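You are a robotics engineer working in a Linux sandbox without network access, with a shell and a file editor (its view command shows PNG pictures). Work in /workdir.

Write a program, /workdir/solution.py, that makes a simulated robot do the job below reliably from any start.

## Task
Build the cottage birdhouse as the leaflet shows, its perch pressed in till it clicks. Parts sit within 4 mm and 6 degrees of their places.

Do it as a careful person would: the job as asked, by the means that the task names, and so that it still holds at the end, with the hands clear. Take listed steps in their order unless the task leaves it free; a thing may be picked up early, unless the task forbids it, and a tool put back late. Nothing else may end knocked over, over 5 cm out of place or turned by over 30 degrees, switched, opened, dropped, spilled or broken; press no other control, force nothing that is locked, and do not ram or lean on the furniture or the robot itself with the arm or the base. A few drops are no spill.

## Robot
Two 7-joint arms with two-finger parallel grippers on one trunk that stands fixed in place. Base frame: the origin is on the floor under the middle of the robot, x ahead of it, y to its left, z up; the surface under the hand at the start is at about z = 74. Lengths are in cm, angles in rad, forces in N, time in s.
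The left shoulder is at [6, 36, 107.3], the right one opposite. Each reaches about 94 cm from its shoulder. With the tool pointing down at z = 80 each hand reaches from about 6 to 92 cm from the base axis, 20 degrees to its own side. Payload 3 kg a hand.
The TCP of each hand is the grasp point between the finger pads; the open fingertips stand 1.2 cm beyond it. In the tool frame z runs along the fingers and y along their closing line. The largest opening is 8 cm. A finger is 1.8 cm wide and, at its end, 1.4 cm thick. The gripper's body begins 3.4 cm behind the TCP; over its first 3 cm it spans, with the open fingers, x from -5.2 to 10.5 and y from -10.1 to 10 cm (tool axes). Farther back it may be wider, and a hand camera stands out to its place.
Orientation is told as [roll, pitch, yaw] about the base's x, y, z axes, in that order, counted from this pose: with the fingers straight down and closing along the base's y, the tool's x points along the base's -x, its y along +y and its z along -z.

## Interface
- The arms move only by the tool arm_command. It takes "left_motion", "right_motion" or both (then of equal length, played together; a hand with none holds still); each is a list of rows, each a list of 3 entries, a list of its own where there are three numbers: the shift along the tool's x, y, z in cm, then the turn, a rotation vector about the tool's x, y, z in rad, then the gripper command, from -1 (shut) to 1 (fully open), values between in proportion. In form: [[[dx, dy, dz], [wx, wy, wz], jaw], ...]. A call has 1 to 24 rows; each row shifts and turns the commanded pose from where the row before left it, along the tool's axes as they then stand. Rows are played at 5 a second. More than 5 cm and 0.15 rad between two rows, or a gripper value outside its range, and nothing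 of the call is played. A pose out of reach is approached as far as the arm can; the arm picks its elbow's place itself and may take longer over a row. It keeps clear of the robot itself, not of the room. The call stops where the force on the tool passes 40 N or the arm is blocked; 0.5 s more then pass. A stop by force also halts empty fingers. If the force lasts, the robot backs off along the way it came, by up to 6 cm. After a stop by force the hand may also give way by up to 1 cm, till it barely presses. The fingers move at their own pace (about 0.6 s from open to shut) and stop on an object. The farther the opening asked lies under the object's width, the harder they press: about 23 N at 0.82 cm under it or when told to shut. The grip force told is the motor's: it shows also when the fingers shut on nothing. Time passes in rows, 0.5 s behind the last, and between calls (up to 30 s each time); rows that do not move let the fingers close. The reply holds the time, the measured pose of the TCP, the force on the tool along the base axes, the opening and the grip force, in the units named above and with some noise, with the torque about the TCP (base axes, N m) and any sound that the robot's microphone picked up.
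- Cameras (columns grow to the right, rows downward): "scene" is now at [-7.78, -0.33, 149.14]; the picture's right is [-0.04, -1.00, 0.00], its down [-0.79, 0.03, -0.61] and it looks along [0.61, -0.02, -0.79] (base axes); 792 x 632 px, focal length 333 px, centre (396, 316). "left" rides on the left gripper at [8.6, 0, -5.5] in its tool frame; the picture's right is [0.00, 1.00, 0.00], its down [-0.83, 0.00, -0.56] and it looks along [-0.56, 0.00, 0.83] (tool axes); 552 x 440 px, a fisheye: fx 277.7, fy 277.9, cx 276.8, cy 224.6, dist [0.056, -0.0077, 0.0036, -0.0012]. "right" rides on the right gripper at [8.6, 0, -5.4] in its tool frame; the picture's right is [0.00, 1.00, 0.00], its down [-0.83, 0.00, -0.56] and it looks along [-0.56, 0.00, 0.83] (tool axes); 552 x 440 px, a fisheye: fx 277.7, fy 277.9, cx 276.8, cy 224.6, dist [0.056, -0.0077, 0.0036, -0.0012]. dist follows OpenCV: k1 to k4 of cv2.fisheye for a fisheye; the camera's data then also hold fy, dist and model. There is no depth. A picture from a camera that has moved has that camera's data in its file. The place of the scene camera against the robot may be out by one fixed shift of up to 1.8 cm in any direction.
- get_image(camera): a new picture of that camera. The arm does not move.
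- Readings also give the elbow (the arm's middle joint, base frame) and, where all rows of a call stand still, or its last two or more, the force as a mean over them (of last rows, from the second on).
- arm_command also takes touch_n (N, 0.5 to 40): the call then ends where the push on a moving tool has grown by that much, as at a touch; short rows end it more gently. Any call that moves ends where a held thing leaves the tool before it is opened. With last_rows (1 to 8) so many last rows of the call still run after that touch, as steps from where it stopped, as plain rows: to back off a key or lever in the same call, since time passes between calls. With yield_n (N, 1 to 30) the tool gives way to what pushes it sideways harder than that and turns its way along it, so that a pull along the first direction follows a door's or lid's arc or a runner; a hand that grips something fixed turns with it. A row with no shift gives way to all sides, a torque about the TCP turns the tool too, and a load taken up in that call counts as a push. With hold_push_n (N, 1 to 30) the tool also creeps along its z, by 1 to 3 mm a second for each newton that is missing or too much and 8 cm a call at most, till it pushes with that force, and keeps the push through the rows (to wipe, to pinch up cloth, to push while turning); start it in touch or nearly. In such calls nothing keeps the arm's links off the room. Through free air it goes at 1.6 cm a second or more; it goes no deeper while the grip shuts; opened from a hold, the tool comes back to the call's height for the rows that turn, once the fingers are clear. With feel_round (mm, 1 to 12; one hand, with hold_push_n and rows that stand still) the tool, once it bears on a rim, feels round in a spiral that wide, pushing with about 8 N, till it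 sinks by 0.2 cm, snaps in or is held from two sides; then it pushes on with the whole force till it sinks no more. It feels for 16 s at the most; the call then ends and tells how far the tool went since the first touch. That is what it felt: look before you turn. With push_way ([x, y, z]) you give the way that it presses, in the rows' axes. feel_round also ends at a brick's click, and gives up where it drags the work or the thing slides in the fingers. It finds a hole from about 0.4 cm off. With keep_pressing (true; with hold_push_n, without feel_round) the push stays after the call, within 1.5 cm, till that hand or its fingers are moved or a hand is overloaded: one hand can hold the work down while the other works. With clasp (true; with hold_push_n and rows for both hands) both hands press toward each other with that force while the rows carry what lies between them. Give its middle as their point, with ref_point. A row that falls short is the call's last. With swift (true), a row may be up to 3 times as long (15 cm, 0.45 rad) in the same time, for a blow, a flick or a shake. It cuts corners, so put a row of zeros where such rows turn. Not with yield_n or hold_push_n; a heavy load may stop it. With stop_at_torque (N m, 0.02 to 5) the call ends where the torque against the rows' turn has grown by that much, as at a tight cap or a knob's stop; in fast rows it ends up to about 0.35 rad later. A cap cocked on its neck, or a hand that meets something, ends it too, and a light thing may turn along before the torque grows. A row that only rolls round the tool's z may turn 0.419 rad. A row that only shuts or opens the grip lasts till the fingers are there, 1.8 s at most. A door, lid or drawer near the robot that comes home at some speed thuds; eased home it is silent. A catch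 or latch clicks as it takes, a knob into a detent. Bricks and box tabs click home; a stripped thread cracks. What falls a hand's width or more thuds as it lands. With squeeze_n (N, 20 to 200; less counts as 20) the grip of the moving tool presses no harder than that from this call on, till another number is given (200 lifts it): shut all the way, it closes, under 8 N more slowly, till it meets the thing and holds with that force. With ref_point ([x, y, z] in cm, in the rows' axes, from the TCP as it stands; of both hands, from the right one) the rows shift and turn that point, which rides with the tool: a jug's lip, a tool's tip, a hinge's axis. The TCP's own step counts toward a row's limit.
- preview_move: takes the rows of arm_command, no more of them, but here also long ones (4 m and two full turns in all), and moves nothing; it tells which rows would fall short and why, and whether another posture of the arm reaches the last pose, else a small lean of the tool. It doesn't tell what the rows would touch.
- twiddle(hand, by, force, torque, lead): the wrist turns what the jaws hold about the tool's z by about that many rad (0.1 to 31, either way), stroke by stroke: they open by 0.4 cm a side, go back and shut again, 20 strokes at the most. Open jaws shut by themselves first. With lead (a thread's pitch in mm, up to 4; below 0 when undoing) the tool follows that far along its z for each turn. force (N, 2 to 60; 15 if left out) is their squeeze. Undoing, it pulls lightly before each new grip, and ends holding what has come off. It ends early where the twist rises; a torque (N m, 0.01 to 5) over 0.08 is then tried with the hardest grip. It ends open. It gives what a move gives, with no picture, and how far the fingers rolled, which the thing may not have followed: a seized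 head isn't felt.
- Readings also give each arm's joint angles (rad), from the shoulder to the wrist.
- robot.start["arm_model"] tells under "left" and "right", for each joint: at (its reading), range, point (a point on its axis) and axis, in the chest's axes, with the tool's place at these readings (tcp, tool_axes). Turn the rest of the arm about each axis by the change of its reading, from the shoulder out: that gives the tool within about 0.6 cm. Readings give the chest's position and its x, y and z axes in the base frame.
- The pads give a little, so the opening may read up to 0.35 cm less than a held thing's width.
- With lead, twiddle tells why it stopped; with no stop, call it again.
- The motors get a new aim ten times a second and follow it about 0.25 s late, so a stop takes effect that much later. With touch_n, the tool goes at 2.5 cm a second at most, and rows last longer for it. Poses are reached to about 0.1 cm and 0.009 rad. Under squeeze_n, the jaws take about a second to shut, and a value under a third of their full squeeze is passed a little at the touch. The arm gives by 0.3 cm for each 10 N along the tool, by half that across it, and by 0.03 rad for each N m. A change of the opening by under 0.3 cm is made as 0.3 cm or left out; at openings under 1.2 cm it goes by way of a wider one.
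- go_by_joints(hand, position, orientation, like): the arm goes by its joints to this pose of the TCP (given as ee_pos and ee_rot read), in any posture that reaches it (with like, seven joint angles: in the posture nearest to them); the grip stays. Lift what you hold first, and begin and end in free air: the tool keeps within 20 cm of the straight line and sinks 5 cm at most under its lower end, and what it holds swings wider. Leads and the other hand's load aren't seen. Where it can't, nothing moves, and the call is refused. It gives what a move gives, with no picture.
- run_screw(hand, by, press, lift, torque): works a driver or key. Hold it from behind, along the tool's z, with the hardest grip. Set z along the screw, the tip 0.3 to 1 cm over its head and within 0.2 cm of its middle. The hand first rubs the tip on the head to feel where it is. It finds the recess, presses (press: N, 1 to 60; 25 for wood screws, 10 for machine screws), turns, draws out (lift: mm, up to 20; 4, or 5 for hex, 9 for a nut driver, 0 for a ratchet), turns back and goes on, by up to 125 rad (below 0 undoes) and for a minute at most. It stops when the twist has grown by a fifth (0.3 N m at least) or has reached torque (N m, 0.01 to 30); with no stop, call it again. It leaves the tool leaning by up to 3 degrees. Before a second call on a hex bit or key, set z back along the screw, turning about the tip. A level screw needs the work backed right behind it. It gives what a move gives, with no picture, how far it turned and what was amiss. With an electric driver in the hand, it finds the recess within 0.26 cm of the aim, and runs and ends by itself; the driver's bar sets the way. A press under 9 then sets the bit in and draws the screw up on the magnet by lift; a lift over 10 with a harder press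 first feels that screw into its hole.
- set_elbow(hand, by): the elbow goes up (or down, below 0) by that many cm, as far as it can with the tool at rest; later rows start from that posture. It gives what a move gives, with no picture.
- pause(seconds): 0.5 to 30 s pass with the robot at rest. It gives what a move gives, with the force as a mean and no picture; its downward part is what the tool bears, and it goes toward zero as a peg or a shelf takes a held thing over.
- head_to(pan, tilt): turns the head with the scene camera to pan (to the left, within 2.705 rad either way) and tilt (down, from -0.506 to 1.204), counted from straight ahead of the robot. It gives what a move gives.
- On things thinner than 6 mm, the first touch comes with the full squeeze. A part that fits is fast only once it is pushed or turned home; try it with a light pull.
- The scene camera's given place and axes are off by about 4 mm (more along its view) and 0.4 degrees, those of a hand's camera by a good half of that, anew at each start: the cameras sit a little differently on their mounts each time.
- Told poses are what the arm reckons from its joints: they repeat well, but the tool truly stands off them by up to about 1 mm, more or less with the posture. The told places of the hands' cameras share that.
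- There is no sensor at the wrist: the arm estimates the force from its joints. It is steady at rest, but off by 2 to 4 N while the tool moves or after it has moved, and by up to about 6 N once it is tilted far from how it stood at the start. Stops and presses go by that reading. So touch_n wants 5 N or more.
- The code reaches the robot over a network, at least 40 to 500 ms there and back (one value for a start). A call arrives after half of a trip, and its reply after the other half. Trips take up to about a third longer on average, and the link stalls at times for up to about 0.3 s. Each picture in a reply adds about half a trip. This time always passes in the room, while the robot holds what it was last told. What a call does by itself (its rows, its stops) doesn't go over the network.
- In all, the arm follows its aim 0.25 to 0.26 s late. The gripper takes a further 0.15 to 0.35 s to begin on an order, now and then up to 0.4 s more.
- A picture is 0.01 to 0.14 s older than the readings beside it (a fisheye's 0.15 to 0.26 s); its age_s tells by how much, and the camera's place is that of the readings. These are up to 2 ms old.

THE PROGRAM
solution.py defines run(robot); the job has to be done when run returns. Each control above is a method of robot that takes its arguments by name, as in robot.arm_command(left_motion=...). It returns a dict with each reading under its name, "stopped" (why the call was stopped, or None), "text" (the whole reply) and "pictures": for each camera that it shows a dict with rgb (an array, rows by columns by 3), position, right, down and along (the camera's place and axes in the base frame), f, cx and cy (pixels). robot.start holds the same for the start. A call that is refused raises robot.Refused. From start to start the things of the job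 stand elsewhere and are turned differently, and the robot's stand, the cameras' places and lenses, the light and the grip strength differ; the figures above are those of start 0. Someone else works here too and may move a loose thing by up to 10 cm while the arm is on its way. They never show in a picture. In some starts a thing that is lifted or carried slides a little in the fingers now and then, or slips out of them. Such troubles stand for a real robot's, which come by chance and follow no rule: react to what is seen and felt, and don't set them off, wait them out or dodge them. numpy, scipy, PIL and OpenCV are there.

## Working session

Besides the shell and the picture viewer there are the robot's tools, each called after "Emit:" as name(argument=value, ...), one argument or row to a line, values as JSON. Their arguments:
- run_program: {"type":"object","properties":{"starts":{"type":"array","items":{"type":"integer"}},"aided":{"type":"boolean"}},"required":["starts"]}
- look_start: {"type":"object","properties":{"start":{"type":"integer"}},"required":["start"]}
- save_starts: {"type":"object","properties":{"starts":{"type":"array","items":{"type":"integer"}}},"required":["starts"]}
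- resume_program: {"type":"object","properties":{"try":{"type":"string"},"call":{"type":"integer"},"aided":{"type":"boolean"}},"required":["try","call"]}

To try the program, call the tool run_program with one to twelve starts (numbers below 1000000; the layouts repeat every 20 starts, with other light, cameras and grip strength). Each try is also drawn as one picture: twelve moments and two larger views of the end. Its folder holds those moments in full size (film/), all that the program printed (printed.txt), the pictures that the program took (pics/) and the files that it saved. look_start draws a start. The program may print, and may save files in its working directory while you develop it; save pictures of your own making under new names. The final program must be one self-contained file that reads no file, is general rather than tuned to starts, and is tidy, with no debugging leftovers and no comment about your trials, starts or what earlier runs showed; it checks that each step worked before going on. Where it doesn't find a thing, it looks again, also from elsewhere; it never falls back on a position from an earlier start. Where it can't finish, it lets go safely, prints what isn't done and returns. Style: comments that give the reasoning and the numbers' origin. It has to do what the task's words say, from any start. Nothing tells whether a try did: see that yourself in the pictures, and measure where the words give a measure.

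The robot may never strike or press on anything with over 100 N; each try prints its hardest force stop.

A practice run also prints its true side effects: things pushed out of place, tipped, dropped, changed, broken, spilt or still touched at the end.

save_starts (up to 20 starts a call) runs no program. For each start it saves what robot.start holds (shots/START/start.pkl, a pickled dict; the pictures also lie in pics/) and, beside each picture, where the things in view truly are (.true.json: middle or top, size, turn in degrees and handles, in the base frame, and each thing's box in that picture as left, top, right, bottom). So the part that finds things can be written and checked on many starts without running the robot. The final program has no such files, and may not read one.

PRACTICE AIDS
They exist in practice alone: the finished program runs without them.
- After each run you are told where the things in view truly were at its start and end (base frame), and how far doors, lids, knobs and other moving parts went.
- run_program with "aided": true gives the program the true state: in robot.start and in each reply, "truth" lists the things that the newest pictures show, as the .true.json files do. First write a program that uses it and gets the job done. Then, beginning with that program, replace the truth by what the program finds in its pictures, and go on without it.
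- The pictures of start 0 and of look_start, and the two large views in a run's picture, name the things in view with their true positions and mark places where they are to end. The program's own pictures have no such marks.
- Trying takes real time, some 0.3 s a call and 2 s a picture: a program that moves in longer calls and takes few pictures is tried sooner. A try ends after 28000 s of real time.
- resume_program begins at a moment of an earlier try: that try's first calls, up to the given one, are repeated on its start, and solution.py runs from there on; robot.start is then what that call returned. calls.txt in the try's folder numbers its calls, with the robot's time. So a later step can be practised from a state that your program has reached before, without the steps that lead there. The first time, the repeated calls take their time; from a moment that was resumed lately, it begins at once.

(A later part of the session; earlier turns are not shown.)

View /workdir/runs/041_start327/film.png

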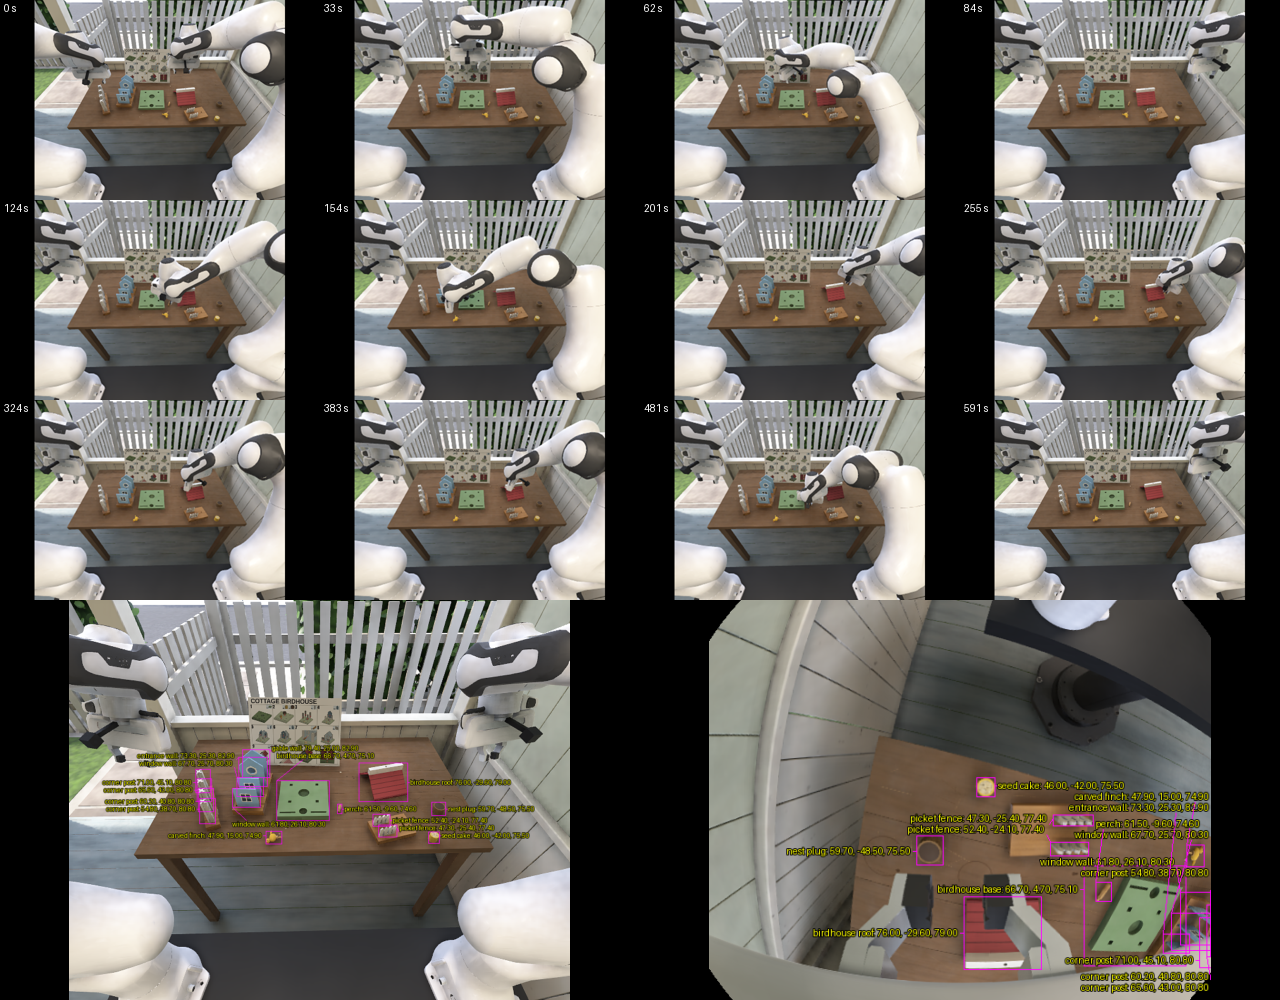

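```bash
cd /workdir; wc -l src/*.py; cat src/10_geom.py src/20_kit.py
```

```text
   321 src/10_geom.py
   199 src/20_kit.py
   164 src/30_vision.py
   182 src/40_find.py
   264 src/50_arm.py
   379 src/60_bench.py
   254 src/70_hands.py
   379 src/80_job.py
  2142 total
"""Builds the cottage birdhouse in the order of its leaflet.

Every joint of the kit has about 0.5 mm of play a side, less than the arms and their cameras are good for as they
come. So each part is found by fitting a model of its edges to the hand cameras' pictures, is measured again in the
fingers together with its seat, and is then tried gently until it goes in.

Lengths are in cm, angles in rad, forces in N. Poses are 4 x 4 matrices in the robot's base frame.
"""
import collections
import contextlib
import functools
import itertools

import cv2
import numpy as np
from scipy.spatial import ConvexHull
from scipy.spatial.distance import cdist
from scipy.spatial.transform import Rotation

_DBG = {}  #dbg
def dbg(*a): print('   .', *a)  #dbg
DEG = np.pi / 180
X, Y, Z = np.eye(3)
TABLE = 74.0                                 # height of the table's top, as the robot's description gives it
BLOCK = 2.2                                  # thickness of the base and of the racks


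class Trouble(Exception):
    """A step did not work out; the message says how."""


class Lost(Trouble):
    """A thing is not where it was thought to be. It counts as lost till it has been found again."""

    def __init__(self, thing, how='is not where it should be'):
        super().__init__(f'the {thing.name} {how}')
        thing.lost = True


class OutOfReach(Trouble):
    """There is no way to take a thing as it lies."""


# ---------------------------------------------------------------------------------------------------------- poses

def shift(x=0.0, y=0.0, z=0.0):
    T = np.eye(4)
    T[:3, 3] = x, y, z
    return T


def turn(axis, angle=1.0):
    T = np.eye(4)
    T[:3, :3] = cv2.Rodrigues(np.asarray(axis, float) * angle)[0]
    return T


def step(d):
    """The pose for six numbers: a shift and a rotation vector."""
    T = turn(d[3:6])
    T[:3, 3] = d[:3]
    return T


def rotvec(T):
    return Rotation.from_matrix(T[:3, :3]).as_rotvec()


def inv(T):
    U = np.eye(4)
    U[:3, :3] = T[:3, :3].T
    U[:3, 3] = -U[:3, :3] @ T[:3, 3]
    return U


def carry(T, points):
    return np.asarray(points, float) @ T[:3, :3].T + T[:3, 3]


def unit(v):
    return v / np.linalg.norm(v, axis=-1, keepdims=True)


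def flat(x, y, z, yaw=0.0):
    """The pose of something that stands level."""
    return shift(x, y, z) @ turn(Z, yaw)


def frame(origin, axes):
    """The pose with this origin and these three axes, which may have been rounded."""
    T = shift(*origin)
    T[:3, :3] = Rotation.from_matrix(np.transpose(axes)).as_matrix()
    return T


def yaw_of(T):
    return np.arctan2(T[1, 0], T[0, 0])


def wrap(angle, period=2 * np.pi):
    return (angle + period / 2) % period - period / 2


def apart(A, B):
    """Distance and angle between two poses."""
    return np.linalg.norm(A[:3, 3] - B[:3, 3]), np.linalg.norm(rotvec(inv(A) @ B))


def within(points, bounds, margin):
    return ((points > bounds[0] + margin) & (points < bounds[1] - margin)).all()


def about(point, T):
    """The turn T, made about a point."""
    return shift(*point) @ T @ shift(*-np.asarray(point, float))


def raised(T, height):
    return shift(z=height) @ T


def upright(T, like):
    """The pose with the place and the yaw of T, but tilted as `like` is."""
    U = turn(Z, yaw_of(T @ inv(like))) @ like
    U[:3, 3] = T[:3, 3]
    return U


DOWN = np.diag([-1.0, 1.0, -1.0, 1.0])       # the tool's axes with the fingers down and closing along y


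def tool_at(point, yaw, lean=0.0):
    """A tool pose. The camera trails the heading `yaw`; with a positive `lean` the wrist leans toward that heading,
    which lifts the camera and makes it look more steeply down."""
    return flat(*point, yaw) @ turn(Y, lean) @ DOWN


# --------------------------------------------------------------------------------------------------------- shapes

def box(x0, x1, y0, y1, z0, z1):
    return np.array(list(itertools.product((x0, x1), (y0, y1), (z0, z1))), float)


def ring(radius, n=32):
    a = (np.arange(n) + 0.5) * 2 * np.pi / n
    return radius * np.column_stack([np.cos(a), np.sin(a)])


def rectangle(w, h):
    return np.array([[-w, -h], [w, -h], [w, h], [-w, h]]) / 2


def prism(outline, z0, z1):
    return np.array([[x, y, z] for x, y in outline for z in (z0, z1)], float)


def plate(outline, y0, y1):
    """An outline in x and z, drawn out along y."""
    return prism(outline, y0, y1)[:, [0, 2, 1]]


def ellipsoid(middle, radii):
    rings = [[*(p * np.cos(a)), np.sin(a)] for a in np.linspace(-1.4, 1.4, 9) for p in ring(1.0, 20)]
    return np.array(rings) * radii + middle


def along(a, b, spacing):
    """Points spread over a segment, clear of its ends, where edges round off in a picture."""
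    length = np.linalg.norm(b - a)
    n = max(int(round(length / spacing)), min(int(length / 0.11), 6), 1)       # short edges have to count, too
    return a + (b - a) * ((np.arange(n) + 0.5) / n)[:, None]


class Solid:
    """A convex solid, given by its corners and kept as the planes that bound it."""

    def __init__(self, corners):
        self.hull = ConvexHull(corners)
        self.corners = np.asarray(corners, float)
        planes = np.unique(self.hull.equations.round(6), axis=0)
        self.normals, self.offsets = planes[:, :3], planes[:, 3]

    def distance(self, points):
        """Signed distance; off an edge or corner it is too small, which errs on the safe side."""
        return (points @ self.normals.T + self.offsets).max(axis=1)

    def hides(self, eye, points, grow):
        """Which of the sight lines from `eye` to the points pass through the solid, grown by `grow`?"""
        start = self.normals @ eye + self.offsets - grow
        rate = (points - eye) @ self.normals.T
        rate[np.abs(rate) < 1e-9] = 1e-9
        t = -start / rate
        enters = np.where(rate < 0, t, 0.0).max(axis=1)
        leaves = np.where(rate > 0, t, 1.0).min(axis=1)
        return np.maximum(enters, 0.0) < np.minimum(leaves, 1.0)

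    def edges(self):
        """Each edge as its two ends and the normals of the faces that meet there."""
        hull = self.hull
        for i, j in ((i, j) for i in range(len(hull.simplices)) for j in hull.neighbors[i] if i < j):
            n1, n2 = hull.equations[i, :3], hull.equations[j, :3]
            if n1 @ n2 < 0.9999:
                a, b = np.intersect1d(hull.simplices[i], hull.simplices[j])
                yield self.corners[a], self.corners[b], n1, n2


class Shape:
    """A kind of thing, made of convex solids, with points on its edges for fitting it to pictures.

    `tones` names, for all solids or for each, picture channels in which it is brighter than what lies round it.
    Each of the `marks` is a loop drawn on a face: (pose of that face, outline, channel, +1 if the inside is the
    brighter, else -1). `colour` is what it is sought by, `turns` leave it the same, `extras` are solids without edges.
    """

    def __init__(self, name, solids, tones=None, marks=(), colour=None, turns=(np.eye(4),), extras=(), spacing=0.25):
        self.name, self.turns = name, turns
        self.solids = [Solid(s) for s in (*solids, *extras)]
        self.corners = np.vstack([*solids, *extras])
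        self.middle = (self.corners.min(axis=0) + self.corners.max(axis=0)) / 2
        self.radius = np.linalg.norm(self.corners - self.middle, axis=1).max()
        self.patches = [(colour, solids)]    # its colours, the hindmost first
        self.rests = [self.resting(np.eye(4))]                     # how it lies on the table, but for place and yaw
        self.falls = []                      # and how else it may lie after a fall
        self.yaws = np.arange(0, 360 / len(turns), 15) * DEG
        self.grasps, self.handles, self.stock = [], [], []
        self.mistakes = []                   # turns that leave it so much the same that they pass from afar
        rows, channels = [], []
        for solid, tone in zip(self.solids, [tones] * len(solids) if isinstance(tones, str) else tones or ()):
            for a, b, n1, n2 in solid.edges():
                points = along(a, b, spacing)
                for other in self.solids:
                    if other is not solid:   # where two solids join there is no edge to see
                        for nudge in (n1 - n2, n2 - n1):
                            points = points[other.distance(points + 0.02 * nudge) > 0]
                rows += [[*p, *(b - a), *n1, *n2, 0] for p in points]
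                channels += [tone] * len(points)
        for face, outline, channel, sign in marks:
            loop = carry(face, np.column_stack([outline, np.zeros(len(outline))]))
            for a, b in zip(loop, np.roll(loop, -1, axis=0)):
                points = along(a, b, spacing)
                rows += [[*p, *(b - a), *face[:3, 2], *np.cross(b - a, face[:3, 2]), sign] for p in points]
                channels += [channel] * len(points)
        rows = np.array(rows).reshape(-1, 13)
        self.points, self.face1, self.mark = rows[:, 0:3], rows[:, 6:9], rows[:, 12]
        self.tangent, self.face2 = unit(rows[:, 3:6]), unit(rows[:, 9:12])
        self.tones = np.array(channels)

    def resting(self, T):
        return raised(T, TABLE - carry(T, self.corners)[:, 2].min())

    def skin(self):
        """Points all over the surface, for asking how near it comes to something else."""
        spacing, points = np.clip(self.radius / 12, 0.5, 1.2), []
        for solid in self.solids:
            for a, b, c in solid.corners[solid.hull.simplices]:
                n = int(np.ceil(max(np.linalg.norm(e) for e in (b - a, c - a, c - b)) / spacing))
                points += [a + (b - a) * i / n + (c - a) * j / n for i in range(n + 1) for j in range(n + 1 - i)]
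        points = np.array(points)
        return np.vstack([points[np.unique(np.round(points / (0.8 * spacing)), axis=0, return_index=True)[1]],
                          self.corners])

    def distance(self, points, limit):
        """The least distance of the points from the shape, as far as that is under `limit`."""
        low, high = self.corners.min(axis=0) - limit, self.corners.max(axis=0) + limit
        points = points[((points > low) & (points < high)).all(axis=1)]
        return min([limit] + [s.distance(points).min() for s in self.solids if len(points)])

    def hides(self, eye, points, grow):
        return np.any([s.hides(eye, points, grow) for s in self.solids], axis=0)


def gap(shape, pose, other, other_pose, limit):
    """The room between two shapes, as far as that is under `limit`."""
    if np.linalg.norm(carry(pose, shape.middle) - carry(other_pose, other.middle)) > shape.radius + other.radius + limit:
        return limit
    T = inv(other_pose) @ pose
    return min(other.distance(carry(T, shape.skin), limit), shape.distance(carry(inv(T), other.corners), limit))


def levelled(shape, pose):
    """The nearest pose in which the shape lies on the table, the base or a rack. If that is 5 mm off or more, it leans
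    on something, and the pose is left as it is."""
    poses = [flat(*pose[:2, 3], height, yaw_of(pose @ inv(rest @ T))) @ rest @ T
             for rest in shape.rests + shape.falls for T in shape.turns for height in (0, BLOCK)]
    errors = [np.abs(carry(T - pose, shape.corners)).max() for T in poses]
    return poses[np.argmin(errors)] if min(errors) < 0.5 else pose


def leans(shape, pose):
    return levelled(shape, pose) is pose


# A way to hold a thing: the tool's pose in its frame, its width there, the opening to come with, how much worse it is.
Grasp = collections.namedtuple('Grasp', 'tool width opening cost', defaults=(0,))


class Thing:
    """Something in the room. Its pose is kept in the frame of its holder: the base, an arm, or the room (None)."""

    def __init__(self, shape, local, holder=None):
        self.shape, self.name, self.local, self.holder = shape, shape.name, local, holder
        self.seat = local                    # where it belongs in its holder
        self.origin = self.goal = None       # once it is picked up: the pose that it had, and the one it is to have
        self.lost = self.sought = False      # whether it has to be sought, and whether it has just been

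    @property
    def pose(self):
        return self.local if self.holder is None else self.holder.pose @ self.local

    @property
    def middle(self):
        return carry(self.pose, self.shape.middle)

    @property
    def carrier(self):
        """What holds its holder."""
        return getattr(self.holder, 'holder', None)

    def put(self, pose, holder=None):
        self.local, self.holder = pose if holder is None else inv(holder.pose) @ pose, holder


# -------------------------------------------------------------------------------------------------------- the kit
# All sizes were measured in close pictures of the parts.

FRONT = turn(X, 90 * DEG)                    # a face that looks along -y, with its outline in x and z
SLOPE = np.tan(40 * DEG)                     # pitch of the gables and the roof
HALF_TURNS, QUARTER_TURNS, ANY_TURN = ([turn(Z, 2 * np.pi * k / n) for k in range(n)] for n in (2, 4, 12))

# The base, about the middle of its top. Its front, with the cake and the fences, is toward -y.
HOUSE = shift(0, 2.5, 0)                     # middle of the house and of the nest's hole
CAKE_HOLE = shift(0, -7.7, 0)
SOCKETS = [shift(x, y, 0) for y in (7.5, -2.5) for x in (5.5, -5.5)]
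SLOTS = [shift(x, -8.3, 0) for x in (6.0, -6.0)]
BASE = Shape('base', [box(-10, 10, -10.3, 10.3, -BLOCK, 0)], marks=[
    (np.eye(4), rectangle(20, 20.6), 'G', 1), (HOUSE, ring(2.29, 48), 'G', -1), (CAKE_HOLE, ring(1.59, 36), 'G', -1),
    *[(T, rectangle(1.3, 1.3), 'G', -1) for T in SOCKETS], *[(T, rectangle(6.1, 0.7), 'G', -1) for T in SLOTS]],
    colour='green')
# It is too wide for the jaws, so they reach into its two round holes and hold the wood between them.
BASE.grasps = [Grasp(tool_at((0, -3.05, 0.05), yaw), 6.56, 7.9) for yaw in (0, np.pi)]

# The cake and the plug, about the middle of their feet. The fingertips stay above the depth of their holes.
WELL = 1.4


def stub(radius):
    """A cylinder 3 cm high with chamfers of 1 mm."""
    return [np.vstack([prism(ring(radius), 0.1, 2.9), prism(ring(radius - 0.1), 0, 3)])]


CAKE = Shape('seed cake', stub(1.5), 'yellow warm', [(shift(z=3), ring(1.12), 'white', 1)], turns=ANY_TURN, spacing=0.15)
CAKE.patches = [('yellow', [prism(ring(1.5, 12), 0, 3)]), ('seed', [prism(ring(1.3, 12), 2.9, 3)])]
CAKE.grasps = [Grasp(tool_at((0, 0, 2.85), 0), 3.0, 4.6)]
PLUG = Shape('nest plug', stub(2.2), 'warm', [(shift(z=3), ring(1.92), 'R', -1)], turns=ANY_TURN)
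PLUG.patches = [('cork', [prism(ring(2.2, 12), 0, 3)]), ('peat', [prism(ring(1.8, 12), 2.9, 3)])]
PLUG.grasps = [Grasp(tool_at((0, 0, 2.85), 0), 4.4, 6.0)]

# A post, about the middle of its shoulder: a core that runs on as the tenon, and four ribs with grooves between.
POST_TOP, TENON = 10.6, 1.2
POST = Shape('corner post', [box(-0.6, 0.6, -0.6, 0.6, -TENON, POST_TOP)] + [
    box(0.35 * x, 1.1 * x, 0.35 * y, 1.1 * y, 0, POST_TOP) for x in (-1, 1) for y in (-1, 1)],
    'white', colour='white', turns=QUARTER_TURNS)
POST.grasps = [Grasp(tool_at((0, 0, POST_TOP - 1.5), 0), 2.2, 3.6)]

# The walls, about the middle of their feet, with their faces toward -y and +y.
PEAK = 16.2


def wall(half, *top):
    """A wall's plate, from half its width and the right half of its top. Its lower corners are chamfered."""
    side = [(half - 0.2, 0), (half, 0.2), *top]
    return plate(side + [(-x, z) for x, z in side], -0.3, 0.3)


GABLE_PLATE = wall(4.85, (4.85, PEAK - 4.85 * SLOPE), (0, PEAK))
GABLE = Shape('gable wall', [GABLE_PLATE], 'blue', colour='blue', turns=HALF_TURNS)
GABLE.grasps = [Grasp(tool_at((0, 0, PEAK - 2.1), 0), 0.6, 2.6)]
BOSS = shift(0, -1.2, 6.0)                   # mouth of the perch's hole, in the boss on the entrance wall
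ENTRANCE = Shape('entrance wall', [GABLE_PLATE, carry(BOSS, plate(ring(1.0, 20), 0, 1.0))], ['blue', 'R'],
                 [(BOSS @ FRONT, ring(0.35, 12), 'R', -1)])
ENTRANCE.patches = [('blue', [GABLE_PLATE])]
ENTRANCE.grasps = [Grasp(T @ GABLE.grasps[0].tool, 0.6, 2.6) for T in HALF_TURNS]
WINDOW = Shape('window wall', [wall(4.35, (4.35, 11))], 'blue', colour='blue', turns=HALF_TURNS)
# Next to the taller entrance wall in the rack, the hand's body has to lie along the slope of that wall's gable.
WINDOW.grasps = [Grasp(tool_at((0, 0, 9.7), 0), 0.6, 2.6),
                 Grasp(tool_at((-2.2, 0, 10.9), 0, -40 * DEG), 0.6, 2.6, cost=2),
                 Grasp(tool_at((2.2, 0, 10.9), 0, 40 * DEG), 0.6, 2.6, cost=4)]

# A fence, likewise. Held by its edges it faces the camera; the lean keeps the hand's body off the perch, and
# the inner finger stays 3 mm above the cake.
SLOT_DEPTH = 1.4
PICKET = np.array([(-0.525, 1.8), (0.525, 1.8), (0.525, 5.1), (0, 5.7), (-0.525, 5.1)])
FENCE = Shape('picket fence', [plate(PICKET + (x, 0), -0.3, 0.3) for x in (-2.475, -0.825, 0.825, 2.475)] + [
    np.vstack([box(-3, 3, -0.3, 0.3, 0.1, 1.85), box(-3, 3, -0.2, 0.2, 0, 0.1)])], 'white', colour='white',
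    turns=HALF_TURNS, extras=[box(-2.9, 2.9, -0.15, 0.15, 3.8, 4.5)], spacing=0.2)
FENCE.grasps = [Grasp(tool_at((0, 0, 4.8), 90 * DEG, -lean * DEG), 6.0, 7.2, cost=abs(lean - 20) / 5)
                for lean in (20, 28)]

# The perch, about the middle of its shoulder, with the tenon toward +y. It is eight-sided, and both its ends are
# chamfered. The hand has to lean back from the wall so that its camera clears the gable; the pads' lowest corners then
# come to 0.12 above the table.
PERCH_HALF, PERCH_TENON = 0.6, 0.8
PERCH = Shape('perch', [np.vstack([plate(ring(r, n), y0 + a, y1 - b), plate(ring(r - a - b, n), y0, y1)])
                        for r, n, y0, y1, a, b in ((0.65, 8, -3.8, 0, 0.16, 0), (0.35, 16, -0.1, PERCH_TENON, 0, 0.15))],
              'R warm dark', colour='wood', spacing=0.15)
PERCH.grasps = [Grasp(tool_at((0, -2.4, 1.0), -90 * DEG, 45 * DEG), 1.2, 2.8)]
# Just to move it, the hand comes straight down; near its own root the arm reaches the table only with a leaning hand.
# Each lean is given with the TCP's height over the table that leaves 0.15 under the pads, and with its cost.
LEANS = [(0, 1.35, 0), (25 * DEG, 1.6, 2), (-25 * DEG, 1.6, 2)]
PERCH.handles = [Grasp(tool_at((0, y, height - PERCH_HALF), (yaw + half) * DEG, lean), width, width + 1.5, cost + extra)
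                 for half in (0, 180) for lean, height, extra in LEANS
                 for y, yaw, width, cost in ((-1.9, 90, 1.2, 0), (-1.5, 0, 4.6, 2))]

# The roof, about the hole in the top of its ridge, which runs along y.
ROOF_HIGH, ROOF_THICK = 10.0, 2.65           # from the ridge's top to the eaves, and to the top of the hollow under it
RIDGE = box(-0.9, 0.9, -7.5, 7.5, -2.45, 0)
SLABS = [plate([(0, -ROOF_THICK), (8.45 * s, -ROOF_HIGH), (8.9 * s, -9.45), (0, -1.7)], -7.5, 7.5) for s in (-1, 1)]
ROOF = Shape('roof', [RIDGE, *SLABS], ['white', 'red', 'red'], [(np.eye(4), ring(0.35, 12), 'G', -1)], turns=HALF_TURNS)
ROOF.patches = [('red', SLABS), ('white', [RIDGE])]
ROOF.grasps = [Grasp(tool_at((0, 0, -0.6), 90 * DEG), 1.8, 3.4)]

# The finch, about the foot of its collar, with its head toward +x and its peg toward -z.
PEG = 1.3
FINCH_BODY = [ellipsoid((0, 0, 1.85), (1.78, 1.04, 1.22)), ellipsoid((1.35, 0, 3.35), (0.82, 0.82, 0.82)),
              ellipsoid((-2.05, 0, 2.65), (1.0, 0.45, 0.36))]
FINCH = Shape('finch', FINCH_BODY + [prism(ring(0.7, 16), 0, 0.8), prism(ring(0.3, 12), -PEG, 0.1)],
              ['yellow unblue'] * 3 + ['R unblue'] * 2, spacing=0.15)
FINCH.patches = [('yellow', FINCH_BODY)]
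# It lies on a flank and is held from head to tail, at its longest: the jaws squeeze it out if they are 5 mm off that.
# A hand that leans toward its back by 45 degrees has it upright when it leans the other way.
ON_FLANK = [turn(X, roll * DEG) for roll in (90, -90)]
FINCH.grasps = [Grasp(shift(-0.35, 0, 2.45) @ inv(T) @ tool_at((0, -0.2 * side, 0.7), -90 * side * DEG, 45 * DEG),
                      4.75, 6.4) for T, side in zip(ON_FLANK, (1, -1))]
# If it has come to rest on breast and peg, it is held by its flanks, and the hand halves that tilt.
ON_BREAST = turn(Y, 63 * DEG)
FINCH.grasps.append(Grasp(tool_at((0, 0, 1.95), 0, -32 * DEG), 1.8, 3.4))
# Just to move it, it may also be held from peg to back.
FINCH.handles = [Grasp(shift(*point) @ inv(T) @ tool_at((0, 0, height - 0.9), (yaw + half) * DEG, lean),
                       width, width + 1.6, cost + extra)
                 for half in (0, 180) for lean, height, extra in LEANS for point, turns, yaw, width, cost in (
                     ((-0.35, 0, 2.45), ON_FLANK, 90, 4.75, 0), ((-0.1, 0, 1.15), ON_FLANK, 0, 4.9, 2),
                     ((-0.2, 0, 2.1), [ON_BREAST], 0, 1.8, 0)) for T in turns]
# Once it stands on the ridge it is turned from above, by its flanks.
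FINCH_TWIST = [Grasp(tool_at((0, 0, 2.3), yaw), 1.8, 3.4) for yaw in (0, np.pi)]

# The room that the finished house takes up, in the base's frame.
HOUSE_SPACE = Shape('house', [BASE.corners, box(-9, 9, -9, 10, 0, 19)])

FINCH.rests = [raised(T, TABLE + 0.9) for T in ON_FLANK] + [raised(ON_BREAST, TABLE + 1.1)]
BASE.mistakes = QUARTER_TURNS[1:]
FINCH.mistakes = [about((0, 0, 1.85), turn(axis, np.pi)) for axis in (X, Y, Z)]
PERCH.mistakes = [about((0, y, 0), turn(Z, np.pi)) for y in (-1.2, -1.5, -1.8)] + [shift(y=0.6), shift(y=-0.6)]
CAKE.mistakes = PLUG.mistakes = [about((0, 0, 1.5), turn(Y, np.pi))]
POST.mistakes = [about((0, 0, POST_TOP / 2), turn(Y, np.pi))]
# The sides on which each part may lie after a fall, as quarter turns from upright.
for part, tumbles in ((CAKE, (Y, 2 * Y)), (PLUG, (Y, 2 * Y)), (POST, (Y, 2 * Y)), (FENCE, (X, Y)),
                      (WINDOW, (X, Y, 2 * Y)), (GABLE, (X, Y)), (ENTRANCE, (-X, X, Y, -Y))):
    part.falls = [part.resting(turn(axis, 90 * DEG)) for axis in tumbles]


def rack(name, outline, stock):
    """A wooden rack, about its middle on the table, with the (shape, pose) of each part that stands in it."""
    block = box(*outline, 0, BLOCK)
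    shape = Shape(name, [block], marks=[(shift(z=BLOCK), np.array(outline)[[[0, 2], [1, 2], [1, 3], [0, 3]]], 'R', 1)])
    shape.patches = [('rack', [block]), (stock[0][0].patches[0][0], [carry(T, part.corners) for part, T in stock])]
    shape.stock = stock
    return shape


POST_RACK = rack('rack of the posts', (-2.5, 2.5, -11.5, 11.5), [
    (POST, shift(0, y, 2.1)) for y in (-8.7, -2.9, 2.9, 8.7)])
WALL_RACK = rack('rack of the walls', (-6.1, 6.1, -11.5, 11.5), [
    (part, shift(0, y, 0.8)) for part, y in ((WINDOW, -9), (WINDOW, -3), (ENTRANCE, 3), (GABLE, 9))])
FENCE_RACK = rack('rack of the fences', (-4.15, 10.7, -4.75, 4.75), [(FENCE, shift(0, y, 0.6)) for y in (-2.6, 2.6)])
FENCE_RACK.mistakes = HALF_TURNS[1:]

# The leaflet faces the robot and leans back from its foot by 30 degrees. The table stands square to the robot.
LEAFLET = Shape('leaflet', [prism([(0, 0), (15, 0), (15, 27), (0, 0.5)], -21, 21)[:, [2, 0, 1]]], colour='white')
LEAFLET.yaws = np.array([-100, -90, -80]) * DEG
TABLE_SIZE = (72, 126)

# The hand, in the tool's frame (z along the fingers): body, the box on one side, camera and its stalk, wrist.
HAND_SOLIDS = [np.vstack([box(-1.9, 1.9, -10.1, 10.1, -11.2, -3.4), box(-3.2, 3.2, -3.2, 3.2, -11.2, -9.0)]),
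               box(-5.2, -2.5, -1.8, 1.8, -8.5, -4.8),
               plate([(7.4, -6.7), (9.7, -5.2), (11.4, -7.3), (9.2, -8.9)], -1.5, 1.5),
               plate([(2.5, -9.4), (8.5, -7.0), (8.5, -8.2), (2.5, -10.6)], -0.6, 0.6),
               prism(ring(5.0, 12), -26, -11.2)]
HAND, PALM = Shape('hand', HAND_SOLIDS), Shape('palm', HAND_SOLIDS[:1])


@functools.lru_cache(maxsize=None)
def fingers(opening):
    """Each finger is a straight end with the pad, and a root that slants outward."""
    end = box(-0.9, 0.9, 0, 1.4, -1.0, 1.2)
    root = np.vstack([box(-0.95, 0.95, 0.7, 1.5, -1.0, -0.9), box(-1.05, 1.05, 1.0, 2.65, -3.5, -3.0)])
    return Shape('fingers', [(s + [0, opening / 2, 0]) * [1, side, 1] for side in (-1, 1) for s in (end, root)])


def handles(shape, points, yaws, width, back, slant=45):
    """Ways to hold a shape only to move it: at each point from all round the closing line, square and at a `slant`,
    as far as the hand's body clears it. The TCP stays `back` short of the point, to keep the fingertips off the table."""
    tools = [tool_at(point, yaw * DEG, (side + lean) * DEG) @ shift(z=-back)
             for point in points for yaw in yaws for side in (0, 90, 180, 270) for lean in (0, slant)]
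    return [Grasp(T, width, min(width + 1.6, 7.4)) for T in tools if gap(HAND, T, shape, np.eye(4), 1) > 0.3]


# A hand that leans first one way and then the other gives a thing a quarter turn. Close to the table it can lean toward
# its camera by 36 degrees only, so it leans the other way by 54.
CAKE.handles = CAKE.grasps + handles(CAKE, [(0, 0, 1.5)], [0], 3.0, 0.8, 54)
PLUG.handles = PLUG.grasps + handles(PLUG, [(0, 0, 1.5)], [0], 4.4, 0.8, 54)
POST.handles = handles(POST, [(0, 0, z) for z in (POST_TOP - 2, 6, 2)], [0], 2.2, 0.75)
FENCE.handles = FENCE.grasps + [grasp for back in (1.8, 1.0) for grasp in handles(FENCE, [(0, 0, 3.0)], [90], 6.0, back)]
FENCE.handles += handles(FENCE, [(0.825, 0, 3.6)], [0], 0.6, 0.5)
# Lying flat, it can also be held from its foot to the tip of a picket.
FENCE.handles += [Grasp(shift(0.825, 0, 2.85) @ turn(X, roll * DEG) @ tool_at((0, 0, 1.0), yaw), 5.7, 7.2, 2)
                  for roll in (90, -90) for yaw in (0, np.pi)]
for part, half, eaves, yaws in ((WINDOW, 4.35, 11, [0]), (GABLE, 4.85, 12, [0]), (ENTRANCE, 4.85, 12, [0, 180])):
    rim = [(side * (half - 1.4), 0, z) for side in (-1, 1) for z in (eaves - 1.4, eaves / 2, 1.4)]
    part.handles = part.grasps + handles(part, rim, yaws, 0.6, 0)
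```

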